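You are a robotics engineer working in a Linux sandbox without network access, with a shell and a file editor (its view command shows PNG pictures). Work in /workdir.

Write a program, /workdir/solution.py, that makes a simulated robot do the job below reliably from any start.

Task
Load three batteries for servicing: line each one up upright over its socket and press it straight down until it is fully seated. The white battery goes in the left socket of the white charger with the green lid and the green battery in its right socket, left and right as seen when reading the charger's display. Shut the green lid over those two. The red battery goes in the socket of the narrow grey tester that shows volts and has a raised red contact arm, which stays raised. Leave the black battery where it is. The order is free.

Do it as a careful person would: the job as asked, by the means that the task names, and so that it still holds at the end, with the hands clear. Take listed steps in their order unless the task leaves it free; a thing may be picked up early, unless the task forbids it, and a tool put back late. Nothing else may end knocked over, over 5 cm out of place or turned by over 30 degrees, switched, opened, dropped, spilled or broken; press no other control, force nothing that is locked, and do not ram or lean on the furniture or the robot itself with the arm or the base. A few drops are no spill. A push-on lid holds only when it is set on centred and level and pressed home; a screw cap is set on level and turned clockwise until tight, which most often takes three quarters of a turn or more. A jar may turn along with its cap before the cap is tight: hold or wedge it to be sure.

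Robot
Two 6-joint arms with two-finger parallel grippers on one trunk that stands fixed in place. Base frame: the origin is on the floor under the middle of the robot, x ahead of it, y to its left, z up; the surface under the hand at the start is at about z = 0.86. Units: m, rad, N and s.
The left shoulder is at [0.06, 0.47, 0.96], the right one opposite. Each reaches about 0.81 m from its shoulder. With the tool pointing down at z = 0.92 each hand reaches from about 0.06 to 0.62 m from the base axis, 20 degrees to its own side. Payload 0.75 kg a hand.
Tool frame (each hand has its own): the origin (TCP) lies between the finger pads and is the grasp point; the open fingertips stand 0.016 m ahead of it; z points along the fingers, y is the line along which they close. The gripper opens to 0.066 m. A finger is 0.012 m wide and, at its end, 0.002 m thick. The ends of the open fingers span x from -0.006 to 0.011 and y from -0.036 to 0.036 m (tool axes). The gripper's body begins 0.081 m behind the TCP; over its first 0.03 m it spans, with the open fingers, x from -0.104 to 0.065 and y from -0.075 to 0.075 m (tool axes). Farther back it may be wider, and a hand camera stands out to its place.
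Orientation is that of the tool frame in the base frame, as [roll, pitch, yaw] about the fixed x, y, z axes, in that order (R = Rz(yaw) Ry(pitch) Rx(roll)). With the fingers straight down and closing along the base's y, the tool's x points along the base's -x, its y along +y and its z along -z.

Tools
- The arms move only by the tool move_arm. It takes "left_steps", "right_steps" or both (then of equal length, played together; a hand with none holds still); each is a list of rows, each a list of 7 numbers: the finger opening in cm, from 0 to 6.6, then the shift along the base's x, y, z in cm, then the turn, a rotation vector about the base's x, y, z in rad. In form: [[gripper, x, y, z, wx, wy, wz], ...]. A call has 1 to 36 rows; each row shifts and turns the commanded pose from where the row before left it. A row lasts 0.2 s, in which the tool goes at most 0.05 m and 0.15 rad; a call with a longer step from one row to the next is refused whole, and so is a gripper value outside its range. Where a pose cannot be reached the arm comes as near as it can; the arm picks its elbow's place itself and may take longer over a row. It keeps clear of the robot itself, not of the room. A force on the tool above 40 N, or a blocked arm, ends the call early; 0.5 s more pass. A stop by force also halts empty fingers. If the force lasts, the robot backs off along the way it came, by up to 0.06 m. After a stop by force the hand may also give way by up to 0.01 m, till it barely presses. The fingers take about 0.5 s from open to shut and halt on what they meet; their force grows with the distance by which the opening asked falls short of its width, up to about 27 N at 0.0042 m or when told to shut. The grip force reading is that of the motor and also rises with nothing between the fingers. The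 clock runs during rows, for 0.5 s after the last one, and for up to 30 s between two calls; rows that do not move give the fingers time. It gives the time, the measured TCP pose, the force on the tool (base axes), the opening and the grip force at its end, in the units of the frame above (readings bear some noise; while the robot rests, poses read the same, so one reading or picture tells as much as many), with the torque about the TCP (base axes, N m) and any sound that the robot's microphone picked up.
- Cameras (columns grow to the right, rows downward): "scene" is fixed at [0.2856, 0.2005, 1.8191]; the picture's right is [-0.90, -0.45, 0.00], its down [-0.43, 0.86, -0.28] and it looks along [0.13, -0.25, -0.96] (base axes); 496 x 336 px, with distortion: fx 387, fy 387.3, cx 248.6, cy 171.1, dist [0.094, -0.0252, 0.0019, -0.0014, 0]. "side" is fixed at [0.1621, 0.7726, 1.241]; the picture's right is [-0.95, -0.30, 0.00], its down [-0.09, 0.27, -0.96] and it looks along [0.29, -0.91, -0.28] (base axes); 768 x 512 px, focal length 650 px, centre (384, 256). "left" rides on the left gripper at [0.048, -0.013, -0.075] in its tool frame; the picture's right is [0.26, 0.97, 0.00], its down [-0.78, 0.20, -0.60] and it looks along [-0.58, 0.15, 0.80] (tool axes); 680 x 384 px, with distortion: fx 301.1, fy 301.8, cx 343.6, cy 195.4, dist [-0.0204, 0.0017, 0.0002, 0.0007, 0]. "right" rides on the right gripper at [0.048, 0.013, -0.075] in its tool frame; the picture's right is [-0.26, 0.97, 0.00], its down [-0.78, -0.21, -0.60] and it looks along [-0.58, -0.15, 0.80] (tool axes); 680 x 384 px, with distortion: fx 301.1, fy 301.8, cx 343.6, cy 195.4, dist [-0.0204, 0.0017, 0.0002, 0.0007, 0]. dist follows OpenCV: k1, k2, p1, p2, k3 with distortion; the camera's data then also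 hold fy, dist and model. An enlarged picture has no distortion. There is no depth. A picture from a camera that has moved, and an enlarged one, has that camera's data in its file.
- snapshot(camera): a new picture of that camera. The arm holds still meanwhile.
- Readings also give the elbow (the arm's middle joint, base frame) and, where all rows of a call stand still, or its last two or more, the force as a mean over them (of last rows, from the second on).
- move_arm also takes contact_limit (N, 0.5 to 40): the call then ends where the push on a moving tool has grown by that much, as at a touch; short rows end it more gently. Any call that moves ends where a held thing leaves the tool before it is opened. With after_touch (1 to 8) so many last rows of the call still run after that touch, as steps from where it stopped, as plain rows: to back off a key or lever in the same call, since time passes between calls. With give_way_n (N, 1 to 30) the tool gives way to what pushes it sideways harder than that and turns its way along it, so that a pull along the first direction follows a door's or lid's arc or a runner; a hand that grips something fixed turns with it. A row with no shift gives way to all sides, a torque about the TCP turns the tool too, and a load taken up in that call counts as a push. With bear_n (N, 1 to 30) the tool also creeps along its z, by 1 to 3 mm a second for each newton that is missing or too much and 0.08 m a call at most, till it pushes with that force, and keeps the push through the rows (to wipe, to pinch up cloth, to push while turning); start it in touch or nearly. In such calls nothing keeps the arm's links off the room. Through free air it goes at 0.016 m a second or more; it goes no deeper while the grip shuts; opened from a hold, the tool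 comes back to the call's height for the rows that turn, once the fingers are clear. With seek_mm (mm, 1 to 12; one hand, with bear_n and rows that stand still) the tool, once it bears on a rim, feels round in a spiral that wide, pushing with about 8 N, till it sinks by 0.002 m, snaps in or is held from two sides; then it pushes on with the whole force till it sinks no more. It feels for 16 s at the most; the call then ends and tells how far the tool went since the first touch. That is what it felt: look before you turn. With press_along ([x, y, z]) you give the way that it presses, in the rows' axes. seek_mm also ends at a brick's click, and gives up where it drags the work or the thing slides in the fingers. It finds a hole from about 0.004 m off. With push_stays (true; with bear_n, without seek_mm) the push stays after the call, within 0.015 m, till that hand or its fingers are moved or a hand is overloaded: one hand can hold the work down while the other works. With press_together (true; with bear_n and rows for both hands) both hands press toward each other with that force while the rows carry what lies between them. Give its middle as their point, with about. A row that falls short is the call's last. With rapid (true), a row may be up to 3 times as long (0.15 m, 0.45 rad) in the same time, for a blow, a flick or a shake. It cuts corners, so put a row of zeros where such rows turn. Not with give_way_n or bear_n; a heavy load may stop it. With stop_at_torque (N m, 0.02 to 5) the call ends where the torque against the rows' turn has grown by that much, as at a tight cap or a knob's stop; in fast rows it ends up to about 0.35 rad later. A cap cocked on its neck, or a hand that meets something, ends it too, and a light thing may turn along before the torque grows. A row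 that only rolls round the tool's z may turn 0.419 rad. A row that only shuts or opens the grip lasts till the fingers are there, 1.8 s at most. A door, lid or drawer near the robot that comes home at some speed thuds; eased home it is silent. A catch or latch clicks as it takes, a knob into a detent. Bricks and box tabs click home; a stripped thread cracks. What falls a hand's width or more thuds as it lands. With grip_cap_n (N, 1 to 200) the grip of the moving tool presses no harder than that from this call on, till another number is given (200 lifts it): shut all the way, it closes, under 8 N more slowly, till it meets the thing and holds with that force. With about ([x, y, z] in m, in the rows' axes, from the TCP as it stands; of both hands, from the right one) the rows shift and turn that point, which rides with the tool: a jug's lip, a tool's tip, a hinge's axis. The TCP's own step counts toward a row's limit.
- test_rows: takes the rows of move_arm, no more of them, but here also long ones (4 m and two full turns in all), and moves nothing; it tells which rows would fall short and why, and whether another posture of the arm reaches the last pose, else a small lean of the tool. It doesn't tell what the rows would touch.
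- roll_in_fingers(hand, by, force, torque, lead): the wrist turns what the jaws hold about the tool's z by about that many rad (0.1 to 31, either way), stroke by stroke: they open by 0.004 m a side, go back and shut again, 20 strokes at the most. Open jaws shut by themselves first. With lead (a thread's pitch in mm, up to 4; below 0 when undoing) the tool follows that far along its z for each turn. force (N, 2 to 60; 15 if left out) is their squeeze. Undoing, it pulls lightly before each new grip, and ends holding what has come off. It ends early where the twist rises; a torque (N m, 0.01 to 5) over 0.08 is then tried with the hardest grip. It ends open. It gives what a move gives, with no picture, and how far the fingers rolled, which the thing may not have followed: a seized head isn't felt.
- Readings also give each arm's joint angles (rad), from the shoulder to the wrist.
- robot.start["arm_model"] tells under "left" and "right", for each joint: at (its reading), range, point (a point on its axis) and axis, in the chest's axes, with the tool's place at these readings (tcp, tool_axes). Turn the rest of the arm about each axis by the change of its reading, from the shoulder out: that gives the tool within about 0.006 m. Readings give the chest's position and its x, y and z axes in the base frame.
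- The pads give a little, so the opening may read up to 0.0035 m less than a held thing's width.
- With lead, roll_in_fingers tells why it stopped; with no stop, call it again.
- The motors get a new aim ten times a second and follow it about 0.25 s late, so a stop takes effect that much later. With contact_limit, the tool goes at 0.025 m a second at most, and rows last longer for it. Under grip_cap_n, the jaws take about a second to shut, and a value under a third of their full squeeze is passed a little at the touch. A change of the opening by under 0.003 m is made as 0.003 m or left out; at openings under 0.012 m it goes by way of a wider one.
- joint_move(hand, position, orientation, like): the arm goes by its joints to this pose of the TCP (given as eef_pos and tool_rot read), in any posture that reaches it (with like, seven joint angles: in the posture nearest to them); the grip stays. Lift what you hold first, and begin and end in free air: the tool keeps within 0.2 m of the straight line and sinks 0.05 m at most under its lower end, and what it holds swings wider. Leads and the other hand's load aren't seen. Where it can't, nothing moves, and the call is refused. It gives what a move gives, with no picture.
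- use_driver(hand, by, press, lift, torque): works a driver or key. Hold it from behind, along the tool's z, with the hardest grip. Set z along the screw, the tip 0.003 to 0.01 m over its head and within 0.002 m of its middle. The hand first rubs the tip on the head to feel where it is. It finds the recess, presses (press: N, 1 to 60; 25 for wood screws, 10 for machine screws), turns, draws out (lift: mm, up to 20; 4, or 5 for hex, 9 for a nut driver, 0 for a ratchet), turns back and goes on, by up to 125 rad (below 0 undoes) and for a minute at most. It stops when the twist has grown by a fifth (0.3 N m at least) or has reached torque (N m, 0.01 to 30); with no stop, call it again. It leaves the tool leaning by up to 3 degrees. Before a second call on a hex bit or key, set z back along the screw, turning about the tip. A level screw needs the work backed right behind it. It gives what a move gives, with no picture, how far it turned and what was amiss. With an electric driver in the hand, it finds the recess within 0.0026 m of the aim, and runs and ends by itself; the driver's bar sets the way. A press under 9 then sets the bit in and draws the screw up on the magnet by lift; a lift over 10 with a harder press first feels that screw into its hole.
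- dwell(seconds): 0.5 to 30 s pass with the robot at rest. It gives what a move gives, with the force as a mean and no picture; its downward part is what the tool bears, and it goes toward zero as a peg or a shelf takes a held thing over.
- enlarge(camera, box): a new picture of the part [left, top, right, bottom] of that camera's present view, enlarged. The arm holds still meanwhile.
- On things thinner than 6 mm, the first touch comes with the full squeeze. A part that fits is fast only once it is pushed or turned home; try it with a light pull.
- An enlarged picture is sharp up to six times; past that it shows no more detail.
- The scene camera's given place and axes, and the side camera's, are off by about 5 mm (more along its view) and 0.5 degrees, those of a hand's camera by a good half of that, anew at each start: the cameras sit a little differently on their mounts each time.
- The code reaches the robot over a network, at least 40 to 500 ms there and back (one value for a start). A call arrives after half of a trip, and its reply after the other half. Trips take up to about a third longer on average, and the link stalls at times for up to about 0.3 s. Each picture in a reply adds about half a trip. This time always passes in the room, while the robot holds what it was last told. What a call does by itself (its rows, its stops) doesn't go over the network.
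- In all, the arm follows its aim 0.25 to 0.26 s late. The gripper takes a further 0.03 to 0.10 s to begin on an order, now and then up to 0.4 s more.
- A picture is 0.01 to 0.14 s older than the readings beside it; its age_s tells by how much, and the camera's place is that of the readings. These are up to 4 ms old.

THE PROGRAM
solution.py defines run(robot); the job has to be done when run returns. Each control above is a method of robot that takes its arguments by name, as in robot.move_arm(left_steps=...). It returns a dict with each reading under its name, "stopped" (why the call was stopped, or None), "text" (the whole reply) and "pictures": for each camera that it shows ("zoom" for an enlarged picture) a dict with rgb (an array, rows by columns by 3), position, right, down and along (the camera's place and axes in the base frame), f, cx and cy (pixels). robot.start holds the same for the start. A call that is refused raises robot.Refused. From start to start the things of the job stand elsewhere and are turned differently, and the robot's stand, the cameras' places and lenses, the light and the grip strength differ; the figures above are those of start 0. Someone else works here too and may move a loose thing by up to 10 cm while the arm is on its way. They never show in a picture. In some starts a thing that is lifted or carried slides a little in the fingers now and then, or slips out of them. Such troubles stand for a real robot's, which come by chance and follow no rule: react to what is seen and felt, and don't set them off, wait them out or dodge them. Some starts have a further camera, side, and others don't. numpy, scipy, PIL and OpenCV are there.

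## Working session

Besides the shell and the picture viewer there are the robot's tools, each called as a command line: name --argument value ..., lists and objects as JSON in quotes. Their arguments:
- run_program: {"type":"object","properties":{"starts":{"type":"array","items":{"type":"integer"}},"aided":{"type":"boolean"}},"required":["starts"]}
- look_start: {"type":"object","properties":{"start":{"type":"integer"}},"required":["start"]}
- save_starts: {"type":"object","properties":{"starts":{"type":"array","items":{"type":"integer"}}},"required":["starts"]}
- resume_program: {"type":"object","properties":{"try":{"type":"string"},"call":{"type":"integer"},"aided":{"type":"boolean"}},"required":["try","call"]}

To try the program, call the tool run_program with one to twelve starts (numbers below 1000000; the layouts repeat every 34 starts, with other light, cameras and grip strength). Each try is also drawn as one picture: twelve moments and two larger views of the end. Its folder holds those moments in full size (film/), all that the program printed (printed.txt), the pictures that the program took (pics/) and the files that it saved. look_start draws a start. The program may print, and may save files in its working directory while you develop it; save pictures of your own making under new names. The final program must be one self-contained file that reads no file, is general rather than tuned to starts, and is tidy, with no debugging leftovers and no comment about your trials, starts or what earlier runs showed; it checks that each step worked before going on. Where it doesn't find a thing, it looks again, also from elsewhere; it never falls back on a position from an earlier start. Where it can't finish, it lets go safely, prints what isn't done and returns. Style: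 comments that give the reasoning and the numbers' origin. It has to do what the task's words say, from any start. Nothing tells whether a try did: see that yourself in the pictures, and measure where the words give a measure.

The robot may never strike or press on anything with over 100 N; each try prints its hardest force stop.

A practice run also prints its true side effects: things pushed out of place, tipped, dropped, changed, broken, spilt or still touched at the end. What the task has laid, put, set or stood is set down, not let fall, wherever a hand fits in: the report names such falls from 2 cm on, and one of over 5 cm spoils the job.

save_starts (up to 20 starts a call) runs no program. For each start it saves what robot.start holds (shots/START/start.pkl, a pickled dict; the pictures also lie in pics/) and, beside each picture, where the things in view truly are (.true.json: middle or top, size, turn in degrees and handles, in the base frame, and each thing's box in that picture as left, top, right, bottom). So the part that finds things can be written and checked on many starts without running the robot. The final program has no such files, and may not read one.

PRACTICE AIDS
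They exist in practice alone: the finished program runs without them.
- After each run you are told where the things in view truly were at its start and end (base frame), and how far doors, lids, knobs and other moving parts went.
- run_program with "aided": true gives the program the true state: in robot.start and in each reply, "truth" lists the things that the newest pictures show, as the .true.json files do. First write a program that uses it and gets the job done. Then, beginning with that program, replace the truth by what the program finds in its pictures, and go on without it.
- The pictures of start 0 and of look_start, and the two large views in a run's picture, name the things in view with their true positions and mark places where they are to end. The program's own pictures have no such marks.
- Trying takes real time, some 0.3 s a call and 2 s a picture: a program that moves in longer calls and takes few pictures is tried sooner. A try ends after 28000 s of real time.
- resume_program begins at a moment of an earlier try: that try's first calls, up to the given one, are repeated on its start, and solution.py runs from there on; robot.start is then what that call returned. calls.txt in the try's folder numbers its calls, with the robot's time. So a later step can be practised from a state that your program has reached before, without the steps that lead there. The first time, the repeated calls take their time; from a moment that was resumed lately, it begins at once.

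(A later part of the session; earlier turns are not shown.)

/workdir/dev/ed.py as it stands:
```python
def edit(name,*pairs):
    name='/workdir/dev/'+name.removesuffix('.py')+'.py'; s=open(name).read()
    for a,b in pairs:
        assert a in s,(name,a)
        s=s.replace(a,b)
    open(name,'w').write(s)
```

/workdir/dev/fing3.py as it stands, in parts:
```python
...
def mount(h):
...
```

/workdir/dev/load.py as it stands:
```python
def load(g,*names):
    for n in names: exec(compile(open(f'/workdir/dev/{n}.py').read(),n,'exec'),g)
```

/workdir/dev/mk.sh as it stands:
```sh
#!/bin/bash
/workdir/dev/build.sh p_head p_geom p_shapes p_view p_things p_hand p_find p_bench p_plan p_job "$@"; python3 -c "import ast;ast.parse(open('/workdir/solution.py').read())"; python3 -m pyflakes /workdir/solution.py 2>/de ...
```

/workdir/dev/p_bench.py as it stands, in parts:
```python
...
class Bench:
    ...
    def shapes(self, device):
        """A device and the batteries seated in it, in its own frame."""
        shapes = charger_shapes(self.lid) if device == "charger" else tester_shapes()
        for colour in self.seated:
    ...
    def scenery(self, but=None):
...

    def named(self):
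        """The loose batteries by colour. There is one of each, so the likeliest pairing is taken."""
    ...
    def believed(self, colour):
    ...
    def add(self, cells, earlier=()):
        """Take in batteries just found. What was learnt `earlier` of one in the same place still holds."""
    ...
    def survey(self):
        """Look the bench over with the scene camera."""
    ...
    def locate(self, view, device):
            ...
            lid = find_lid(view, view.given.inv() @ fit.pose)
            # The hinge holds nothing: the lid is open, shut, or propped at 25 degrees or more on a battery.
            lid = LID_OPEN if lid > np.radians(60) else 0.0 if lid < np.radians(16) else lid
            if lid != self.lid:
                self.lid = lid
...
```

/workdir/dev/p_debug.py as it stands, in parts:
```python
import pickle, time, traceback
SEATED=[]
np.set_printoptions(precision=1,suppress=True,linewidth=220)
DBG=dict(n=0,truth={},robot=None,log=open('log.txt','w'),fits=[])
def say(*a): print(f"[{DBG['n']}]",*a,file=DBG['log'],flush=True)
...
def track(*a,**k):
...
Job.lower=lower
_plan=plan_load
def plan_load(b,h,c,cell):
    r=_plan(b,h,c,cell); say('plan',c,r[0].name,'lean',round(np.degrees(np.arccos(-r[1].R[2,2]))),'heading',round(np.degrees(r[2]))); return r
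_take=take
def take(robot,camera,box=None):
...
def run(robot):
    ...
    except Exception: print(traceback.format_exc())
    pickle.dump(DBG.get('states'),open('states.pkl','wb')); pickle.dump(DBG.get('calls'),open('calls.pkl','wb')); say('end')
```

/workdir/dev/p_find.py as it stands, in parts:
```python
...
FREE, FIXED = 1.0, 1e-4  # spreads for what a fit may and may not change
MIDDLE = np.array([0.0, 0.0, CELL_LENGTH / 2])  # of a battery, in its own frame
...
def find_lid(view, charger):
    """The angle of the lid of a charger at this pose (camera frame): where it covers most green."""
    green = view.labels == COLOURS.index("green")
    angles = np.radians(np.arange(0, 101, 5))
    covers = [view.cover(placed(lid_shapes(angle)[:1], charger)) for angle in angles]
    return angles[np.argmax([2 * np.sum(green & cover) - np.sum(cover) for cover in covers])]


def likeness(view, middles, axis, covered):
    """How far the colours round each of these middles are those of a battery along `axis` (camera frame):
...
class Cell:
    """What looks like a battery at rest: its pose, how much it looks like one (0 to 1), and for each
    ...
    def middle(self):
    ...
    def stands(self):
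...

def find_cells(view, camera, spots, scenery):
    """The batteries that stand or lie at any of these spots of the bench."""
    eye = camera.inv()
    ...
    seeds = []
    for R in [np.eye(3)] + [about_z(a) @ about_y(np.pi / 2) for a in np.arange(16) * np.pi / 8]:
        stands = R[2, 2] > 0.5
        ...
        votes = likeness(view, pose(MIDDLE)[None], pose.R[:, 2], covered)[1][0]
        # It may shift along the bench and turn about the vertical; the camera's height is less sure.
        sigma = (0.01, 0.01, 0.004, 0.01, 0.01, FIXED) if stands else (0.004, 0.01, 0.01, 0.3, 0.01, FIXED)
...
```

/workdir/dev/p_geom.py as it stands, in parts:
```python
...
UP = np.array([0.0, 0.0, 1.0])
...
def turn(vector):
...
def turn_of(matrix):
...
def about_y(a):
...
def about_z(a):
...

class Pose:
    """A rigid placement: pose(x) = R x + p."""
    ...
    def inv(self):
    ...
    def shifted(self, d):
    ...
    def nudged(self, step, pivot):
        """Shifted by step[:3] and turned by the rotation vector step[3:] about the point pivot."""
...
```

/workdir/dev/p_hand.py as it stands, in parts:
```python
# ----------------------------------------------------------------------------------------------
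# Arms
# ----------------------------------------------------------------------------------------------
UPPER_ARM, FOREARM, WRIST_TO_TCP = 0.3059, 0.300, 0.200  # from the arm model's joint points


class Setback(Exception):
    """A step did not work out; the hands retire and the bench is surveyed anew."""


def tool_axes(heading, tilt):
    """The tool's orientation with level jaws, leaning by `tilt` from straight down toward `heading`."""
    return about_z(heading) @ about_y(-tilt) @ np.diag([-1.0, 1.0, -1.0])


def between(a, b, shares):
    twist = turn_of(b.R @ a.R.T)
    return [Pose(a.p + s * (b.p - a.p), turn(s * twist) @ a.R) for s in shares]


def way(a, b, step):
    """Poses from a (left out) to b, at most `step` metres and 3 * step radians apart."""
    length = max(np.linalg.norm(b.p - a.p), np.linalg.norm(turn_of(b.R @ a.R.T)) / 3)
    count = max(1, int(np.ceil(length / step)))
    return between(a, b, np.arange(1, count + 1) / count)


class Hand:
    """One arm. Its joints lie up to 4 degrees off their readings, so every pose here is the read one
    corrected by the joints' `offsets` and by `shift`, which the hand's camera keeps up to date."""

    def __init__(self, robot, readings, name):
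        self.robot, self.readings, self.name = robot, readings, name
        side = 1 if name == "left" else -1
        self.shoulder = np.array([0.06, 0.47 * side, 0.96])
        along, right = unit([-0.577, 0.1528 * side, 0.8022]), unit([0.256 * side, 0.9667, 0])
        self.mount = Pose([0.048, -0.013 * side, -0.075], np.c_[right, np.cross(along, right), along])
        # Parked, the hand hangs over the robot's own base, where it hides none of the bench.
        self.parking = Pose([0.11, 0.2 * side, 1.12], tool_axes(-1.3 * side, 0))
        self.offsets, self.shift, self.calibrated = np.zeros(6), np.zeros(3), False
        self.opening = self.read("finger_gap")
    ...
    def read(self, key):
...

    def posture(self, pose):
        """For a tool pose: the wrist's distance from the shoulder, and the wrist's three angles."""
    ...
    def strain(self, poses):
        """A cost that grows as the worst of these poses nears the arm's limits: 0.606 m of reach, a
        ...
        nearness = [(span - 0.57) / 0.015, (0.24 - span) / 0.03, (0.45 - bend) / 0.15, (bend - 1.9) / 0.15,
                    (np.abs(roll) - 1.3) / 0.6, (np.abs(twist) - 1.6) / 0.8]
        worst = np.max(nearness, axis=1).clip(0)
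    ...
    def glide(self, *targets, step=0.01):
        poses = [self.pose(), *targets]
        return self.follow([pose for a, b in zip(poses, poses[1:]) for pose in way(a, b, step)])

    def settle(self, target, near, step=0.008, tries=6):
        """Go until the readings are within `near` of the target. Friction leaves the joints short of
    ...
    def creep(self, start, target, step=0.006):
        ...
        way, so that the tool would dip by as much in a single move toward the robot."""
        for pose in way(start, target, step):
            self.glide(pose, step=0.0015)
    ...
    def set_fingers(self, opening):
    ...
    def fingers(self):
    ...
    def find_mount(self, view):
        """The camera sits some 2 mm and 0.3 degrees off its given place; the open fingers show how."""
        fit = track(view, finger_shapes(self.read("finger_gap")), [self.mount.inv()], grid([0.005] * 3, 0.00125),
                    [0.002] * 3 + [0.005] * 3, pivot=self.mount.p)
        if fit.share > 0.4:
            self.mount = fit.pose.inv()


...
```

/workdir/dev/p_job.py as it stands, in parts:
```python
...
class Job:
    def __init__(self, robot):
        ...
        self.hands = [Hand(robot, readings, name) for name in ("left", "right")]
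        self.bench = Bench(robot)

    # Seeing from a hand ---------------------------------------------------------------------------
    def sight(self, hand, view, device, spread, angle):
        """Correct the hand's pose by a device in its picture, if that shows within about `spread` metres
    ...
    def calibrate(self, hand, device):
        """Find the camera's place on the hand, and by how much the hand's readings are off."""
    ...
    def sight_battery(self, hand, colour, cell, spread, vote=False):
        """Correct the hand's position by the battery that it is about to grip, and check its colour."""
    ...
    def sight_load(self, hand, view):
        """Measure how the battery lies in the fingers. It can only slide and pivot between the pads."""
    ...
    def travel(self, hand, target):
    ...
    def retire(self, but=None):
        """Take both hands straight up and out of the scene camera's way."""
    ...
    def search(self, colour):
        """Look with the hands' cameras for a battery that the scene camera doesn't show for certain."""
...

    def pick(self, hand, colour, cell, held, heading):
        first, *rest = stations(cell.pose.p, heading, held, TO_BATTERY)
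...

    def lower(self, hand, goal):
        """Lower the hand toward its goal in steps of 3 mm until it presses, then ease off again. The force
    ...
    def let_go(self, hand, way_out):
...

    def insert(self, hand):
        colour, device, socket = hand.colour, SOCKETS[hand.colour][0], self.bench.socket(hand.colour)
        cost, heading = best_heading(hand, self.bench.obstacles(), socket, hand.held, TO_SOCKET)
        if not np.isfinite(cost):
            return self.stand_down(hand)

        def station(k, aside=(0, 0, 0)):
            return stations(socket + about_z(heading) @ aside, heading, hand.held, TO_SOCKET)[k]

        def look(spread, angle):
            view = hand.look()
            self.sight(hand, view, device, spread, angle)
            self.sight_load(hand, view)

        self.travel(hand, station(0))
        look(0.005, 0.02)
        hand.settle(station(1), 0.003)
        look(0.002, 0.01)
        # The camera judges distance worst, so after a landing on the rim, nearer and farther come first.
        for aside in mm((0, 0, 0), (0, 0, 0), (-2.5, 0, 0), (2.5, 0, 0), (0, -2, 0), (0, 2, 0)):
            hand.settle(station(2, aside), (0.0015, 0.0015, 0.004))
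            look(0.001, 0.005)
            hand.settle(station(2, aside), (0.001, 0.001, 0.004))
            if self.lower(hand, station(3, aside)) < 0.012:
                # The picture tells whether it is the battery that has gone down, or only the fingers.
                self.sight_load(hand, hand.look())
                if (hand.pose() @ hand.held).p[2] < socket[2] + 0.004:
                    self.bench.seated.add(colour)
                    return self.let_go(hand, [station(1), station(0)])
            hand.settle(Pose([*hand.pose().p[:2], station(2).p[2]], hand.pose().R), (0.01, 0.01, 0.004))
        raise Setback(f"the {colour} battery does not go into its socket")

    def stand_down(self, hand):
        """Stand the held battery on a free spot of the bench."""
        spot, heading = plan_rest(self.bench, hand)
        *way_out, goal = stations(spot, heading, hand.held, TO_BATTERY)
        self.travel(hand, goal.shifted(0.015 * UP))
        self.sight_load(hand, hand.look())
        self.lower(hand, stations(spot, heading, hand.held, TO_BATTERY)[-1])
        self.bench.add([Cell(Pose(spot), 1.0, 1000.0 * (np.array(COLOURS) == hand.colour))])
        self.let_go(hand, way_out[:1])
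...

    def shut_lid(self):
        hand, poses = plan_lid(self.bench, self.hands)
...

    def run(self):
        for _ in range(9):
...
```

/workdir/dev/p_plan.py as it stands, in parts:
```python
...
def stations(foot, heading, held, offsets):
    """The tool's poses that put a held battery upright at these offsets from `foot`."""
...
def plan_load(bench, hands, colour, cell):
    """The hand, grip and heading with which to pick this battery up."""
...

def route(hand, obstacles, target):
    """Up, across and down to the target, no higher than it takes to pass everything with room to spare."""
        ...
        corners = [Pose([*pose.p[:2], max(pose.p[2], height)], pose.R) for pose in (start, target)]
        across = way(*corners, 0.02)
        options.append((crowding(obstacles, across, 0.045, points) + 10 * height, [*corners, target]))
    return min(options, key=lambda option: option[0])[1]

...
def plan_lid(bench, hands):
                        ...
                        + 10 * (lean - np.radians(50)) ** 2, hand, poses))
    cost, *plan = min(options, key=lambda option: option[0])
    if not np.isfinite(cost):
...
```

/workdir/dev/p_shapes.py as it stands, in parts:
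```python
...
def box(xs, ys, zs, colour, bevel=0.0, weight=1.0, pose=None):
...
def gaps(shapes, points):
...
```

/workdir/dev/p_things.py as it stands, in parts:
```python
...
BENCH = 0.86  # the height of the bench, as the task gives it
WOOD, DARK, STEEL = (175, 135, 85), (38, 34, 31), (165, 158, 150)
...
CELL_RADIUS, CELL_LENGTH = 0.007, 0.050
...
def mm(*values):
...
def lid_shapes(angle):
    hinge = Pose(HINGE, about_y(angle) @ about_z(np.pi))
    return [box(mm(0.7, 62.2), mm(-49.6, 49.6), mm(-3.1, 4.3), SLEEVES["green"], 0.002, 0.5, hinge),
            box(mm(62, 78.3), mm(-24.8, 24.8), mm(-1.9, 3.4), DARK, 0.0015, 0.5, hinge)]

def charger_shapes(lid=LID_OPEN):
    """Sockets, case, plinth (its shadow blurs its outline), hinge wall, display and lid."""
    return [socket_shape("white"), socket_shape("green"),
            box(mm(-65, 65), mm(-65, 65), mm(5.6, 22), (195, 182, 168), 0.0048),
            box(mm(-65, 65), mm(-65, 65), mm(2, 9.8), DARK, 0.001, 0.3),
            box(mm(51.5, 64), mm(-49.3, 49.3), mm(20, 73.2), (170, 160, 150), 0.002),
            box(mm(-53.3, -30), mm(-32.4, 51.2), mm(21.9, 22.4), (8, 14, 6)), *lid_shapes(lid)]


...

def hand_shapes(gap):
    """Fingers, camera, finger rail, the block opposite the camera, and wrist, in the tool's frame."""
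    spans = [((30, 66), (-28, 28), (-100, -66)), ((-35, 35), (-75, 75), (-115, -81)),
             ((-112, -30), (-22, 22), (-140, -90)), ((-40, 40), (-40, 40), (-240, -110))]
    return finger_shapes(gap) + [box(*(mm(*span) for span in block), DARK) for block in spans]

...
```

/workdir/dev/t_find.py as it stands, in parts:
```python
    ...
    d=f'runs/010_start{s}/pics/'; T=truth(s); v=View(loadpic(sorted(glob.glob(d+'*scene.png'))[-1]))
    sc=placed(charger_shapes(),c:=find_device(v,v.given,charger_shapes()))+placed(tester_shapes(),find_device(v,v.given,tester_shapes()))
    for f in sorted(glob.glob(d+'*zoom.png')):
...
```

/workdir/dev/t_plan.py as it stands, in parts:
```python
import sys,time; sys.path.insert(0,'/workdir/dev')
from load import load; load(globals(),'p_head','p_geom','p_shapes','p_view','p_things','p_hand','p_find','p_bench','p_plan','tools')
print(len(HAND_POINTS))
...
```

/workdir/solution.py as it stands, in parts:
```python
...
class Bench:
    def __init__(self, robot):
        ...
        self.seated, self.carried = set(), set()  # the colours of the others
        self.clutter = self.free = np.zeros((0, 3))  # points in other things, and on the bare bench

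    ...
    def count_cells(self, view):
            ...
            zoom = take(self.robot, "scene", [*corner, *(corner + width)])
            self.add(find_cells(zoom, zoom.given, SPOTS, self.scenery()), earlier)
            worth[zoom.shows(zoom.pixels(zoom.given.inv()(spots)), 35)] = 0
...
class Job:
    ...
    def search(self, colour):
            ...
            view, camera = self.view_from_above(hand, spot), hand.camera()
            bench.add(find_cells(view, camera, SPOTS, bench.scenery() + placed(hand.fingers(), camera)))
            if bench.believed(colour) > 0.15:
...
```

```bash
cd /workdir; cat > /tmp/e2.py <<'E'
import sys,re; sys.path.insert(0,'/workdir/dev')
from ed import edit
s=open('/workdir/dev/p_hand.py').read()
a=s.index('def between(a, b, shares)'); b=s.index('class Hand:')
open('/workdir/dev/p_hand.py','w').write(s[:a]+s[b:])
edit('p_hand',
('''    def posture(self, pose):''','''    def heading(self, pose):
        """Which way the tool faces, counted to within half a turn of the way from the shoulder."""
        bearing = self.bearing(pose.p)
        x, y, _ = about_z(-bearing) @ pose.R[:, 1]
        return bearing + np.arctan2(-x, y)

    def way(self, a, b, step):
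        """Poses from a (left out) to b, at most `step` metres and 3 * step radians apart. The tool swings
        round by the side that does not wind the wrist up."""
        swing = self.heading(b) - self.heading(a)
        tip = turn_of(about_z(-swing) @ b.R @ a.R.T)
        length = max(np.linalg.norm(b.p - a.p), np.hypot(swing, np.linalg.norm(tip)) / 3)
        count = max(1, int(np.ceil(length / step)))
        return [Pose(a.p + s * (b.p - a.p), about_z(s * swing) @ turn(s * tip) @ a.R)
                for s in np.arange(1, count + 1) / count]

    def posture(self, pose):'''),
('for pose in way(a, b, step)','for pose in self.way(a, b, step)'),
('for pose in way(start, target, step)','for pose in self.way(start, target, step)'),
('(np.abs(twist) - 1.6) / 0.8]','(np.abs(twist) - 1.6) / 0.65]'),
('''        """The camera sits some 2 mm and 0.3 degrees off its given place; the open fingers show how."""
        fit = track(view, finger_shapes(self.read("finger_gap")), [self.mount.inv()], grid([0.005] * 3, 0.00125),
                    [0.002] * 3 + [0.005] * 3, pivot=self.mount.p)
        if fit.share > 0.4:
            self.mount = fit.pose.inv()
''','''        """The camera sits some 3 mm off its given place, and more along its view; the open fingers show how."""
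        fit = track(view, finger_shapes(self.read("finger_gap")), [self.mount.inv()], grid(mm(12, 12, 24), 0.0012),
                    [0.004] * 3 + [0.005] * 3, pivot=self.mount.p)
        if fit.share < 0.6:
            raise Setback(f"the {self.name} camera does not make out its fingers")
        self.mount = fit.pose.inv()
'''))
edit('p_find',
('''    """The angle of the lid of a charger at this pose (camera frame): where it covers most green."""
    green = view.labels == COLOURS.index("green")
    angles = np.radians(np.arange(0, 101, 5))
    covers = [view.cover(placed(lid_shapes(angle)[:1], charger)) for angle in angles]
    return angles[np.argmax([2 * np.sum(green & cover) - np.sum(cover) for cover in covers])]
''','''    """The angle of the lid of a charger at this pose (camera frame). The hinge holds nothing, so the lid is
    open, shut, or propped at 32 degrees on a battery that stands on the rim of its socket."""
    def share(angle):
        return refine(view, lid_shapes(angle), charger, charger, [FIXED] * 6, reaches=(2,),
                      others=placed(charger_shapes(lid=None), charger)).share

    return max((LID_OPEN, 0.0, np.radians(32)), key=share)


def find_seated(view, colour, socket, scenery):
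    """Whether the battery of this colour stands in its socket (camera frame)."""
    pose = socket
    fit = refine(view, battery_shapes(colour, shaded=True), pose, pose, (0.002, 0.002, 0.001, 0.03, 0.03, FIXED),
                 scenery, (5, 3, 2, 2), MIDDLE)
    return fit
'''))
edit('p_things',
('''def charger_shapes(lid=LID_OPEN):
    """Sockets, case, plinth (its shadow blurs its outline), hinge wall, display and lid."""
    return [socket_shape("white"), socket_shape("green"),
            box(mm(-65, 65), mm(-65, 65), mm(5.6, 22), (195, 182, 168), 0.0048),
            box(mm(-65, 65), mm(-65, 65), mm(2, 9.8), DARK, 0.001, 0.3),
            box(mm(51.5, 64), mm(-49.3, 49.3), mm(20, 73.2), (170, 160, 150), 0.002),
            box(mm(-53.3, -30), mm(-32.4, 51.2), mm(21.9, 22.4), (8, 14, 6)), *lid_shapes(lid)]
''','''def charger_shapes():
    """Sockets, case, plinth (its shadow blurs its outline), hinge wall and display."""
    return [socket_shape("white"), socket_shape("green"),
            box(mm(-65, 65), mm(-65, 65), mm(5.6, 22), (195, 182, 168), 0.0048),
            box(mm(-65, 65), mm(-65, 65), mm(2, 9.8), DARK, 0.001, 0.3),
            box(mm(51.5, 64), mm(-49.3, 49.3), mm(20, 73.2), (170, 160, 150), 0.002),
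            box(mm(-53.3, -30), mm(-32.4, 51.2), mm(21.9, 22.4), (8, 14, 6))]
'''))
edit('p_find',('charger_shapes(lid=None)','charger_shapes()'))
edit('p_bench',
('shapes = charger_shapes(self.lid) if device','shapes = charger_shapes() + lid_shapes(self.lid) if device'),
('''            # The hinge holds nothing: the lid is open, shut, or propped at 25 degrees or more on a battery.
            lid = LID_OPEN if lid > np.radians(60) else 0.0 if lid < np.radians(16) else lid
''',''))
E
python3 /tmp/e2.py
python3 - <<'E'
s=open('/workdir/dev/p_plan.py').read()
tail=s[s.index('def route('):]
head='''# ----------------------------------------------------------------------------------------------
# Planning. The charger is too far off for an upright hand, so a battery is gripped with the tool
# leaning, and keeps that lean until it is in its socket. It is round, so the heading is free at
# either end. `place` is a battery's pose on the bench or in a socket, with the hand on its -x side,
# and `held` its pose in the tool's frame.
# ----------------------------------------------------------------------------------------------
PAD = mm(2, 0, 8)  # the middle of the pads, in the tool's frame
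TIP = mm(2, 0, 15)  # as far in as a lying battery gets before the fingertips meet the bench
GRIP_HEIGHT = 0.043  # over the foot: the fingertips then stay 8 mm over the rim of the socket
MOST_LEAN = np.radians(57)  # beyond this the camera loses sight of the socket
OPENING = 0.036  # 11 mm of room on either side of a battery
HAND_POINTS = skin(finger_shapes(OPENING) + wrist_shapes(), 0.014)
WRIST_CORNERS = np.vstack([shape.corners for shape in wrist_shapes()])


def grip_at(lean, pinch=PAD, spin=0.0):
    """`held` for a tool that leans so far from the battery's axis, and is spun so far about its own."""
    R = tool_axes(0, lean) @ about_z(spin)
    return Pose(GRIP_HEIGHT * UP - R @ pinch, R).inv()


def lean_of(held):
    return np.arctan2(-held.R[0, 2], -held.R[2, 2])


def to_battery(place, held):
    """The tool's stations on its way to grip a battery. From each the camera, which rides behind the
    fingers and looks ahead, has all of the battery in view."""
    return [place @ held.inv() @ Pose(offset) for offset in mm((20, 0, -80), (7, 0, -28), (0, 0, 0))]


def to_socket(place, held):
    """The tool's stations on its way to a socket: the foot passes 8 mm over the rim, then goes straight down."""
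    return [place @ Pose(offset) @ held.inv() for offset in mm((-60, 0, 40), (-25, 0, 34), (0, 0, 30), (0, 0, 0))]


def upright(hand, foot):
    """The ways for this hand to face a battery that stands at `foot`."""
    return [Pose(foot, about_z(hand.bearing(foot) + off)) for off in np.radians(np.arange(-100, 101, 10))]


def crowding(obstacles, poses, margin=0.025, points=HAND_POINTS):
    """A cost that grows as the hand comes within `margin` of anything, in the worst of these poses."""
    distances, _ = obstacles.query([pose(points) for pose in poses], distance_upper_bound=margin)
    nearness = (1 - distances / margin).clip(0)
    return 2 * np.max(np.sum(nearness ** 2, axis=1)) + 8 * nearness.max() ** 3


def effort(hand, obstacles, place, held, stations=to_battery):
    """The cost of a way in. The hand would rather face away from its shoulder and from the robot."""
    poses = stations(place, held)
    cost, heading = hand.strain(poses), hand.heading(poses[-1])
    if not np.isfinite(cost) or poses[-1](WRIST_CORNERS)[:, 2].min() < BENCH + 0.012:
        return np.inf
    # Nothing should stand between the camera and the battery, either.
    points = np.vstack([HAND_POINTS, np.linspace(hand.mount.p, held(0.02 * UP), 12)[:8]])
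    return (cost + 0.3 * (heading - hand.bearing(place.p)) ** 2 + 0.1 * heading ** 2
            + crowding(obstacles, poses, points=points))


def cheapest(options):
    """Of tuples that begin with a cost."""
    return min(options, key=lambda option: option[0], default=(np.inf, None))


def best_upright(hand, obstacles, foot, held, stations=to_battery):
    return cheapest((effort(hand, obstacles, place, held, stations), place) for place in upright(hand, foot))


def plan_pick(bench, hands, colour, cell):
    """The hand, place and grip with which to pick this battery up. A grip that won't do for the socket
    comes last: the battery then has to be put down and gripped anew."""
    obstacles, options = bench.obstacles(but=cell), []
    for hand in hands:
        if cell.stands():
            for lean in np.radians(np.arange(15, 56, 5)):
                put, _ = best_upright(hand, obstacles, bench.socket(colour), grip_at(lean), to_socket)
                get, place = best_upright(hand, obstacles, cell.pose.p, grip_at(lean))
                # The more the tool leans, the less the camera sees of the socket.
                view = 4 * lean ** 2 + 60 * max(0, lean - np.pi / 4)
                options.append((get + view + (put if np.isfinite(put) else 60), hand, place, grip_at(lean)))
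        else:
            for lean, spin in itertools.product(np.radians(np.arange(50, 131, 10)), (0, np.pi)):
                held = grip_at(lean, TIP, spin)
                standing = min(best_upright(hand, obstacles, spot, held)[0] for spot in bench.vacant(colour)[:3])
                options.append((effort(hand, obstacles, cell.pose, held) + min(standing, 30), hand, cell.pose, held))
    cost, *plan = cheapest(options)
    if not np.isfinite(cost):
        raise Setback(f"no hand reaches the {colour} battery")
    return plan


def plan_rest(bench, hand):
    """A free place on the bench for the held battery. It is stood up if the grip allows; else it is laid
    so that it can be gripped for standing it up."""
    obstacles, spots = bench.obstacles(), bench.vacant(hand.colour)
    cost, place = cheapest(best_upright(hand, obstacles, spot, hand.held) for spot in spots)
    if cost > 20:
        raising = grip_at(np.radians(55), TIP)
        places = [Pose(spot + CELL_RADIUS * UP, about_z(a) @ about_y(np.pi / 2)) @ Pose(-MIDDLE)
                  for spot in spots for a in np.radians(np.arange(0, 360, 15))]
        laid = [(effort(hand, obstacles, p, hand.held) + effort(hand, obstacles, p, raising) + 10, p) for p in places]
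        cost, place = cheapest([(cost, place), *laid])
    if not np.isfinite(cost):
        raise Setback(f"there is no free spot for the {hand.colour} battery")
    return place


'''
tail=tail.replace('across = way(*corners','across = hand.way(*corners').replace('return min(options, key=lambda option: option[0])[1]','return cheapest(options)[1]').replace('cost, *plan = min(options, key=lambda option: option[0])','cost, *plan = cheapest(options)')
open('/workdir/dev/p_plan.py','w').write(head+tail)
import sys; sys.path.insert(0,'/workdir/dev')
from ed import edit
edit('p_things',('''def hand_shapes(gap):
    """Fingers, camera, finger rail, the block opposite the camera, and wrist, in the tool's frame."""''','''def wrist_shapes():
    """Camera, finger rail, the block opposite the camera, and wrist, in the tool's frame."""'''),
('return finger_shapes(gap) + [box(','return [box('))
edit('p_bench',('''    def named(self):''','''    def vacant(self, colour):
        """Spots with 5 cm of bare bench all round, those in front of this battery's socket first."""
        spots = self.free[cKDTree(np.vstack([self.clutter, *(cell.middle() for cell in self.cells), UP])).query(self.free)[0] > 0.05]
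        spots = spots[(gaps(self.scenery(), spots + 0.01 * UP) > 0.05)]
        return spots[np.argsort(np.linalg.norm(spots - self.socket(colour) + [0.18, 0, 0], axis=1))[:600:20]]

    def named(self):'''))
s=open('/workdir/dev/p_job.py').read()
a=s.index('    def pick(self'); b=s.index('    def lower(self'); c=s.index('    def insert(self'); d=s.index('    def shut_lid'); e=s.index('    def run(self)')
pick='''    def pick(self, hand, colour, cell, place, held):
        first, second, goal = to_battery(place, held)
        hand.opening = OPENING
        self.travel(hand, first)
        self.sight_battery(hand, colour, cell, 0.008, vote=True)
        for pose, near in ((second, 0.003), (goal, 0.0015)):
            hand.settle(pose, (near, near, 0.004))
            self.sight_battery(hand, colour, cell, 0.003)
        hand.settle(goal, (0.0015, 0.0015, 0.0025))
        if not hand.settle(goal, (0.0025, 0.0025, 0.0035)):
            raise Setback(f"the hand does not get to the {colour} battery")
        hand.set_fingers(0)
        # The pads give, so that a battery of 14 mm reads as 12.
        if not 0.009 < hand.read("finger_gap") < 0.016:
            hand.set_fingers(OPENING)
            raise Setback(f"the fingers missed the {colour} battery")
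        # The jaws have centred it and laid it along their pads.
        held = hand.pose().inv() @ place
        axis, pinch = held.R[:, 2], held(GRIP_HEIGHT * UP)
        hand.held = held.nudged([0, -pinch[1], 0, *np.cross(axis, axis * [1, 0, 1])], pinch)
        hand.colour = colour
        self.bench.cells.remove(cell)
        hand.settle(hand.pose().shifted(0.05 * UP), (0.01, 0.01, 0.012))
        self.sight_load(hand, hand.look())

'''
ins='''    def insert(self, hand):
        colour, device, socket = hand.colour, SOCKETS[hand.colour][0], self.bench.socket(hand.colour)
        cost, place = best_upright(hand, self.bench.obstacles(), socket, hand.held, to_socket)
        if not (np.isfinite(cost) and 0 < lean_of(hand.held) < MOST_LEAN):
            return self.put_down(hand)

        def station(k, aside=(0, 0, 0)):
            return to_socket(place @ Pose(aside), hand.held)[k]

        def look(spread, angle):
            view = hand.look()
            self.sight(hand, view, device, spread, angle)
            self.sight_load(hand, view)

        self.travel(hand, station(0))
        look(0.005, 0.02)
        hand.settle(station(1), 0.003)
        look(0.002, 0.01)
        # The camera judges distance worst, so after a landing on the rim, nearer and farther come first.
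        for aside in mm((0, 0, 0), (0, 0, 0), (-2.5, 0, 0), (2.5, 0, 0), (0, -2, 0), (0, 2, 0)):
            hand.settle(station(2, aside), (0.0015, 0.0015, 0.004))
            look(0.001, 0.005)
            hand.settle(station(2, aside), (0.001, 0.001, 0.004))
            if self.lower(hand, station(3, aside)) < 0.012:
                # The picture tells whether it is the battery that has gone down, or only the fingers.
                self.sight_load(hand, hand.look())
                if (hand.pose() @ hand.held).p[2] < socket[2] + 0.004:
                    self.bench.seated.add(colour)
                    return self.let_go(hand, [station(1), station(0)])
            hand.settle(Pose([*hand.pose().p[:2], station(2).p[2]], hand.pose().R), (0.01, 0.01, 0.004))
        raise Setback(f"the {colour} battery does not go into its socket")

    def put_down(self, hand):
        place = plan_rest(self.bench, hand)
        self.travel(hand, to_battery(place, hand.held)[-1].shifted(0.02 * UP))
        self.sight_load(hand, hand.look())
        first, _, goal = to_battery(place, hand.held)
        hand.settle(goal.shifted(0.012 * UP), 0.004)
        self.lower(hand, goal)
        self.bench.add([Cell(place, 1.0, 1000.0 * (np.array(COLOURS) == hand.colour))])
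        self.let_go(hand, [first])

    def fetch(self, colour):
        if self.bench.believed(colour) < 0.1:
            self.search(colour)
        if self.bench.believed(colour) < 0.02:
            raise Setback(f"the {colour} battery is not to be seen")
        cell = self.bench.named()[colour]
        hand, place, held = plan_pick(self.bench, self.hands, colour, cell)
        self.calibrate(hand, SOCKETS[colour][0])
        self.pick(hand, colour, cell, place, held)
        return hand

'''
run='''    def undone(self):
        return [colour for colour in SOCKETS if colour not in self.bench.seated] + ["lid"] * (self.bench.lid > 0)

    def possible(self, step):
        if step == "lid":
            return {"white", "green"} <= self.bench.seated and self.bench.lid == LID_OPEN
        return step == "red" or self.bench.lid == LID_OPEN

    def run(self):
        """Each round surveys the bench and does one step, the one tried least often. So whatever has been
        moved or dropped is found again, and each step is checked by the next round."""
        tries = collections.Counter()
        for _ in range(24):
            try:
                self.retire()
                self.bench.carried = {hand.colour for hand in self.hands if hand.held}
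                self.bench.survey()
                holder = next((hand for hand in self.hands if hand.held), None)
                steps = [step for step in self.undone() if self.possible(step) and tries[step] < 7]
                if not steps and not holder:
                    break
                step = holder.colour if holder else min(steps, key=lambda step: tries[step])
                tries[step] += 1
                if step == "lid":
                    self.shut_lid()
                elif tries[step] < 7:
                    self.insert(holder or self.fetch(step))
                elif holder:
                    self.put_down(holder)
            except (Setback, self.robot.Refused) as reason:
                print(f"Setback: {reason}.")
                self.bench.upset = True
        for step in self.undone():
            print("Not done: the lid is not shut." if step == "lid" else f"Not done: the {step} battery is not loaded.")


def run(robot):
    Job(robot).run()
'''
s=s[:a]+pick+s[b:c]+ins+s[d:e]+run
s=s.replace('        self.bench = Bench(robot)\n','        self.robot, self.bench = robot, Bench(robot)\n')
open('/workdir/dev/p_job.py','w').write(s)
edit('p_debug',('_plan=plan_load\ndef plan_load(b,h,c,cell):','_plan=plan_pick\ndef plan_pick(b,h,c,cell):'),
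("round(np.degrees(np.arccos(-r[1].R[2,2]))),'heading',round(np.degrees(r[2])))","round(np.degrees(lean_of(r[2]))),'heading',round(np.degrees(r[0].heading(r[1]@r[2].inv()))),'' if cell.stands() else 'LYING')"),
("_take=take","""_rest=plan_rest
def plan_rest(b,h):
    r=_rest(b,h); say('rest',h.colour,r.p*1000,'axis',r.R[:,2]*100,'hd',round(np.degrees(h.heading(r@h.held.inv())))); return r
_take=take"""))
E
grep -n "turn_between" dev/p_*.py; cat dev/t_plan.py
```

```text
dev/p_geom.py:28:def turn_between(a, b):
import sys,time; sys.path.insert(0,'/workdir/dev')
from load import load; load(globals(),'p_head','p_geom','p_shapes','p_view','p_things','p_hand','p_find','p_bench','p_plan','tools')
print(len(HAND_POINTS))
st=pickle.load(open('shots/0/start.pkl','rb')); H=[Hand(None,st,n) for n in('left','right')]
for h in H: print(h.posture(h.pose()),st[h.name+'_joint angles'])
for s in map(int,sys.argv[1:]):
    T=truth(s); B=Bench(None); c=T['charger']; B.places=dict(charger=Pose(c),tester=Pose(T['tester']))
    B.cells=[Cell(Pose(T[k]),1,np.eye(4)[i]*300) for i,k in enumerate(COLOURS)]
    blocks=[box((-.177,-.107),(-.48,-.195),(0,.15),DARK),box((.04,.3),(.17,.42),(0,.15),DARK),box((-.245,-.1),(.435,.535),(0,.15),DARK)]
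    true=[Rod(.029,(.05,.11),DARK,pose=Pose(c+[-.142,y,0])) for y in(-.24,-.335)]
    B.clutter=np.vstack([(lambda P:P[b.gap(P)<.001])(b.middle()+grid((.15,.15,.08),.01))+c for b in blocks])
    out=[]; t=time.time()
    for col in('white','green','red'):
        cell=B.named()[col]; hand,held,hd=plan_load(B,H,col,cell); O=B.obstacles(but=cell)
        lean=np.degrees(np.arccos(-held.R[2,2])); P=stations(cell.pose.p,hd,held,TO_BATTERY)
        fine=skin(hand_shapes(.04),.004); known=B.scenery()+true+[x for k in B.cells if k is not cell for x in placed(battery_shapes('black'),k.pose)]
        cl=min(gaps(known,p(fine)).min() for p in P)
        put,h2=best_heading(hand,O,B.socket(col),held,TO_SOCKET); Q=stations(B.socket(col),h2,held,TO_SOCKET)
        out.append(f"{col[0]}:{hand.name[0]} l{lean:.0f} h{np.degrees(hd):.0f} cr{crowding(O,P):.1f} st{hand.strain(P):.1f} cl{cl*1000:.0f} | h{np.degrees(h2):.0f} cr{crowding(O,Q):.1f} sp{max(hand.posture(q)[0] for q in Q):.3f}")
        B.cells.remove(cell); B.seated.add(col)
    print(s,c[:2],' ;; '.join(out),round(time.time()-t))
```

```bash
cd /workdir; cat > /tmp/e3.py <<'E'
import sys,re; sys.path.insert(0,'/workdir/dev')
from ed import edit
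s=open('/workdir/dev/p_geom.py').read(); a=s.index('def turn_between'); b=s.index('class Pose'); open('/workdir/dev/p_geom.py','w').write(s[:a]+s[b:])
s=open('/workdir/dev/p_find.py').read(); a=s.index('def find_seated'); b=s.index('def likeness'); open('/workdir/dev/p_find.py','w').write(s[:a]+s[b:])
edit('p_find',('''def find_cells(view, camera, spots, scenery):
    """The batteries that stand or lie at any of these spots of the bench."""''','''def find_cells(view, camera, spots, scenery, fallen):
    """The batteries that stand at any of these spots of the bench, or lie there if any may have `fallen`."""'''),
('for a in np.arange(16) * np.pi / 8]:','for a in np.arange(16 * fallen) * np.pi / 8]:'),
('''        # It may shift along the bench''','''        if not stands and COLOURS[votes.argmax()] == "black":
            continue  # that one is never handled, and a bend of cord looks much like it
        # It may shift along the bench'''))
edit('p_bench',('self.scenery()), earlier)','self.scenery(), self.upset), earlier)'),
('''        self.clutter = self.free''','''        self.upset = False  # whether anything has gone wrong, so that a battery may have fallen
        self.clutter = self.free'''))
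edit('p_job',('placed(hand.fingers(), camera)))','placed(hand.fingers(), camera), True))'))
s=open('/workdir/dev/p_debug.py').read()
s=s.replace("SEATED=[]","SEATED=[]\nINJECT={}")
s=s.replace("def run(robot):",'''_survey=Bench.survey
def survey(b):
    _survey(b)
    DBG.setdefault('surveys',{})[DBG['n']]=dict(places={d:(p.p,p.R) for d,p in b.places.items()},seated=set(b.seated),lid=b.lid,truth=DBG['truth'])
    if INJECT.get('zoom'):
        v=View(DBG['robot'].start['pictures']['scene'])
        for d in b.places:
            c=np.clip(v.pixels(v.given.inv()(b.places[d]([.02,0,.04])))-v.size/8,0,v.size*.75); take(b.robot,'scene',[*c,*(c+v.size//4)])
    k=DBG['nsurvey']=DBG.get('nsurvey',0)+1
    if k in INJECT.get('move',{}):
        what,d,a=INJECT['move'][k]; say('INJECT move',what,d,a)
        if what in b.places: b.places[what]=Pose(b.places[what].p+[*d,0],about_z(a)@b.places[what].R)
        else: c=b.named()[what]; c.pose=c.pose.shifted([*d,0])
Bench.survey=survey
_follow=Hand.follow
def follow(h,poses,still=1):
    if h.held and len(poses)>2 and INJECT.get('drop'):
        k=DBG['ncarry']=DBG.get('ncarry',0)+1
        if DBG['npick'] in INJECT['drop'] and k==INJECT['drop'][DBG['npick']][0]:
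            m=max(1,int(len(poses)*INJECT['drop'][DBG['npick']][1])); _follow(h,poses[:m])
            say('INJECT drop',h.colour,(h.pose()@h.held).p*1000)
            h.robot.move_arm(**{h.name+'_steps':[[1.7,.25,.2,0,0,0,0]]*3+[[0,0,0,0,0,0,0]]*3})
            return _follow(h,[],1)
    return _follow(h,poses,still)
Hand.follow=follow
_pick=Job.pick
def pick(*a):
    DBG['npick']=DBG.get('npick',0)+1; DBG['ncarry']=0; return _pick(*a)
Job.pick=pick
def run(robot):
    DBG['robot']=robot''')
s=s.replace("pickle.dump(DBG.get('calls')","pickle.dump(DBG.get('surveys'),open('surveys.pkl','wb')); pickle.dump(DBG.get('calls')")
open('/workdir/dev/p_debug.py','w').write(s)
E
python3 /tmp/e3.py; cat > dev/inj.sh <<'E'
#!/bin/bash
# inj.sh 'python dict': build with debug and that injection
/workdir/dev/mk.sh p_debug; sed -i "s/^INJECT={}/INJECT=$1/" /workdir/solution.py
E
chmod +x dev/inj.sh; dev/inj.sh "dict(zoom=1,drop={1:(1,1.0)})"
cat > dev/t_plan2.py <<'E'
exec(open('/workdir/dev/rep.py').read())
class FR:
    def __init__(s,d): s.d=d
def bench_of(run,k=1):
    d=f'/workdir/runs/{run}'; F=sorted(glob.glob(d+'/pics/*scene.png'),key=lambda f:int(os.path.basename(f).split('_')[0]))
    st=list(pickle.load(open(d+'/states.pkl','rb')).values())[0]; j,h,v,c=rebuild(st,F[k]); j.bench.map_clutter(v); return j
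if __name__=='__main__':
  j=bench_of(sys.argv[1]); B=j.bench; print({d:p.p for d,p in B.places.items()},len(B.free),B.vacant('white')[:4,:2])
  for col in ('white','green','red'):
    t=time.time(); hand,place,held=plan_pick(B,j.hands,col,B.named()[col]); print(col,hand.name,np.degrees(lean_of(held)).round(),np.degrees(hand.heading(place@held.inv())).round(),round(time.time()-t,1))
  cell=B.named()['white']; B.cells.remove(cell); c=B.places['charger'].p
  for xy in [(-.12,0),(-.1,-.1),(-.2,.08),(0,.12),(0,-.11)]:
    o=[]
    for a in range(0,360,60):
        cell=Cell(Pose(c+[*xy,CELL_RADIUS],about_z(np.radians(a))@about_y(np.pi/2))@Pose(-MIDDLE),1,np.eye(4)[0]*300); B.cells.append(cell); t=time.time()
        try:
            hand,place,held=plan_pick(B,j.hands,'white',cell); e=effort(hand,B.obstacles(but=cell),place,held); B.cells.remove(cell)
            hand.held,hand.colour=held,'white'; r=plan_rest(B,hand); hand.held=None
            o.append(f"{a}:{hand.name[0]}{np.degrees(lean_of(held)):.0f} e{e:.0f} {'UP' if r.R[2,2]>.5 else 'lay'}({r.p[0]:.2f},{r.p[1]:.2f}) {time.time()-t:.0f}s")
        except Setback as e:
            o.append(f'{a}:{e}')
            if cell in B.cells: B.cells.remove(cell)
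    print(xy,' | '.join(o))
E
python3 dev/t_plan2.py 015_start961
```

```text
{'charger': array([ 0.5542, -0.0553,  0.86  ]), 'tester': array([0.4539, 0.1139, 0.86  ])} 3803 [[ 0.39 -0.03]
 [ 0.39 -0.06]
 [ 0.42  0.02]
 [ 0.41 -0.11]]
white right 45.0 27.0 1.3
green right 35.0 22.0 1.2
red left 20.0 55.0 1.3
(-0.12, 0) 0:r110 e2 lay(0.33,-0.16) 5s | 60:r100 e1 lay(0.40,-0.17) 4s | 120:l-50 e1 UP(0.35,0.22) 3s | 180:r60 e5 UP(0.43,0.01) 3s | 240:r-50 e15 UP(0.41,-0.06) 5s | 300:r60 e15 UP(0.43,0.01) 5s
(-0.1, -0.1) 0:r80 e19 lay(0.35,-0.24) 5s | 60:r100 e13 lay(0.40,-0.17) 4s | 120:l-50 e26 UP(0.35,0.22) 3s | 180:r-50 e3 UP(0.41,-0.06) 3s | 240:r-100 e0 lay(0.37,-0.17) 4s | 300:r-100 e4 lay(0.37,-0.17) 4s
(-0.2, 0.08) 0:l130 e1 lay(0.33,0.22) 4s | 60:l60 e3 UP(0.35,-0.19) 3s | 120:l-50 e5 UP(0.35,0.22) 4s | 180:r-50 e0 UP(0.41,-0.06) 4s | 240:r-50 e15 UP(0.41,-0.06) 4s | 300:r-50 e5 UP(0.41,-0.06) 4s
(0, 0.12) 0:l120 e49 lay(0.33,0.22) 6s | 60:no hand reaches the white battery | 120:l60 e67 UP(0.35,-0.19) 3s | 180:l-50 e53 UP(0.35,0.22) 4s | 240:r-50 e31 UP(0.41,-0.06) 5s | 300:l-120 e50 lay(0.37,0.24) 6s
(0, -0.11) 0:r100 e5 lay(0.40,-0.17) 4s | 60:r120 e6 lay(0.33,-0.16) 6s | 120:no hand reaches the white battery | 180:r60 e15 UP(0.43,0.01) 6s | 240:r-80 e1 lay(0.37,-0.17) 8s | 300:no hand reaches the white battery
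```

```bash
cd /workdir; python3 - <<'E'
import sys; sys.path.insert(0,'/workdir/dev')
from ed import edit
edit('p_debug',("if DBG['npick'] in INJECT['drop'] and k==INJECT['drop'][DBG['npick']][0]:","if h.colour in INJECT['drop'] and k==INJECT['drop'][h.colour][0]:"),
("INJECT['drop'][DBG['npick']][1]","INJECT['drop'].pop(h.colour)[1]"))
E
dev/inj.sh "dict(zoom=1,drop=dict(white=(1,1.0),green=(1,1.0),red=(1,1.0)))"; grep -n "^INJECT" solution.py
```

```text
1354:INJECT=dict(zoom=1,drop=dict(white=(1,1.0),green=(1,1.0),red=(1,1.0)))
```

run_program --starts '[961,320]' --aided true

```text
start 961: the program ran to its end; ended at 22 s after 7 calls; force stops 0; side effects: none; picture: runs/016_start961/film.png
truly, at the start (base frame, m): rechargeable battery middle [0.365, 0.02, 0.885], turned 99.0 degrees; battery charger first well top [0.57, -0.02, 0.882], turned -90.0 degrees; rechargeable battery middle [0.454, -0.111, 0.885], turned -179.0 degrees; battery charger second well top [0.57, -0.08, 0.882], turned -90.0 degrees; battery charger lid middle [0.619, -0.05, 0.97], turned to 100.2 degrees (shut 0.0, open 105.0); alkaline battery middle [0.375, 0.332, 0.885], turned 77.0 degrees; battery tester well top [0.47, 0.12, 0.882], turned -90.0 degrees; alkaline battery middle [0.34, -0.07, 0.885], turned 90.0 degrees; battery tester test button middle [0.432, 0.092, 0.885], slid to -0.0 (shut 0.0, open 0.003); battery tester contact lid middle [0.518, 0.12, 0.97], turned to 100.1 degrees (shut 0.0, open 105.0); light bulb middle [0.408, -0.29, 0.917], turned 90.0 degrees; battery tester middle [0.45, 0.12, 0.898], turned -90.0 degrees; light bulb middle [0.408, -0.385, 0.917], turned 90.0 degrees; battery charger middle [0.55, -0.05, 0.896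], turned -90.0 degrees; bulb stand middle [0.408, -0.385, 0.871], turned -90.0 degrees; drive eraser start button middle [0.653, 0.18, 1.003], slid to -0.0 (shut 0.0, open 0.003)
truly, at the end (base frame, m): rechargeable battery middle [0.365, 0.02, 0.885], turned 99.0 degrees; battery charger first well top [0.57, -0.02, 0.882], turned -90.0 degrees; rechargeable battery middle [0.454, -0.111, 0.885], turned -179.0 degrees; battery charger second well top [0.57, -0.08, 0.882], turned -90.0 degrees; battery charger lid middle [0.619, -0.05, 0.97], turned to 100.2 degrees (shut 0.0, open 105.0); alkaline battery middle [0.375, 0.332, 0.885], turned 77.0 degrees; battery tester well top [0.47, 0.12, 0.882], turned -90.0 degrees; alkaline battery middle [0.34, -0.07, 0.885], turned 90.0 degrees; light bulb middle [0.408, -0.29, 0.917], turned 90.0 degrees; light bulb middle [0.408, -0.385, 0.917], turned 90.0 degrees; battery tester test button middle [0.432, 0.092, 0.885], slid to -0.0 (shut 0.0, open 0.003); bulb stand middle [0.408, -0.385, 0.871], turned -90.0 degrees; battery tester middle [0.45, 0.12, 0.898], turned -90.0 degrees; hard drive middle [0.378, 0.435, 0.873], turned -90.0 degrees
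truly, parts that move: battery charger lid turns from 0 (shut) to 105 (open) degrees: 100.2 at the start, 100.2 to 100.2 on the way, 100.2 at the end; battery tester test button slides from 0 (shut) to 3 (open) mm: -0 at the start, -0 to -0 on the way, -0 at the end; battery tester contact lid turns from 0 (shut) to 105 (open) degrees: 100.1 at the start, 100.1 to 100.1 on the way, 100.1 at the end; drive eraser start button slides from 0 (shut) to 3 (open) mm: -0 at the start, -0 to -0 on the way, -0 at the end
Traceback (most recent call last):
  File "solution.py", line 1475, in run
    try: j.run()
         ~~~~~^^
  File "solution.py", line 1330, in run
    steps = [step for step in self.undone() if self.possible(step) and tries[step] < 7]
                              ~~~~~~~~~~~^^
  File "solution.py", line 1313, in undone
    return [colour for colour in SOCKETS if colour not in self.bench.seated] + ["lid"] * (self.bench.lid > 0)
                                                                               ~~~~~~~~^~~~~~~~~~~~~~~~~~~~~~
TypeError: can't multiply sequence by non-int of type 'numpy.bool'

start 320: the program ran to its end; ended at 18 s after 7 calls; force stops 0; side effects: none; picture: runs/016_start320/film.png
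truly, at the start (base frame, m): rechargeable battery middle [0.465, -0.004, 0.885], turned -108.0 degrees; battery charger first well top [0.57, -0.07, 0.882], turned -90.0 degrees; rechargeable battery middle [0.364, -0.15, 0.885], turned -170.0 degrees; battery charger second well top [0.57, -0.13, 0.882], turned -90.0 degrees; battery charger lid middle [0.619, -0.1, 0.97], turned to 100.2 degrees (shut 0.0, open 105.0); alkaline battery middle [0.471, 0.184, 0.885], turned -53.0 degrees; battery tester well top [0.47, 0.07, 0.882], turned -90.0 degrees; alkaline battery middle [0.34, -0.12, 0.885], turned 90.0 degrees; light bulb middle [0.408, -0.34, 0.917], turned 90.0 degrees; battery tester test button middle [0.432, 0.042, 0.885], slid to -0.0 (shut 0.0, open 0.003); battery tester contact lid middle [0.518, 0.07, 0.97], turned to 100.1 degrees (shut 0.0, open 105.0); battery tester middle [0.45, 0.07, 0.898], turned -90.0 degrees; light bulb middle [0.408, -0.435, 0.917], turned 90.0 degrees; battery charger middle [0.55, -0.1, 0.896], turned -90.0 degrees; bulb stand middle [0.408, -0.435, 0.871], turned -90.0 degrees; hard drive middle [0.378, 0.385, 0.873], turned -90.0 degrees
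truly, at the end (base frame, m): rechargeable battery middle [0.465, -0.004, 0.885], turned -108.0 degrees; battery charger first well top [0.57, -0.07, 0.882], turned -90.0 degrees; rechargeable battery middle [0.364, -0.15, 0.885], turned -170.0 degrees; battery charger second well top [0.57, -0.13, 0.882], turned -90.0 degrees; battery charger lid middle [0.619, -0.1, 0.97], turned to 100.2 degrees (shut 0.0, open 105.0); alkaline battery middle [0.471, 0.184, 0.885], turned -53.0 degrees; battery tester well top [0.47, 0.07, 0.882], turned -90.0 degrees; alkaline battery middle [0.34, -0.12, 0.885], turned 90.0 degrees; light bulb middle [0.408, -0.34, 0.917], turned 90.0 degrees; hard drive middle [0.378, 0.385, 0.873], turned -90.0 degrees; battery tester test button middle [0.432, 0.042, 0.885], slid to -0.0 (shut 0.0, open 0.003); light bulb middle [0.408, -0.435, 0.917], turned 90.0 degrees; battery tester middle [0.45, 0.07, 0.898], turned -90.0 degrees
truly, parts that move: battery charger lid turns from 0 (shut) to 105 (open) degrees: 100.2 at the start, 100.2 to 100.2 on the way, 100.2 at the end; battery tester test button slides from 0 (shut) to 3 (open) mm: -0 at the start, -0 to -0 on the way, -0 at the end; battery tester contact lid turns from 0 (shut) to 105 (open) degrees: 100.1 at the start, 100.1 to 100.1 on the way, 100.1 at the end
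Traceback (most recent call last):
  File "solution.py", line 1475, in run
    try: j.run()
         ~~~~~^^
  File "solution.py", line 1330, in run
    steps = [step for step in self.undone() if self.possible(step) and tries[step] < 7]
                              ~~~~~~~~~~~^^
  File "solution.py", line 1313, in undone
    return [colour for colour in SOCKETS if colour not in self.bench.seated] + ["lid"] * (self.bench.lid > 0)
                                                                               ~~~~~~~~^~~~~~~~~~~~~~~~~~~~~~
TypeError: can't multiply sequence by non-int of type 'numpy.bool'
```

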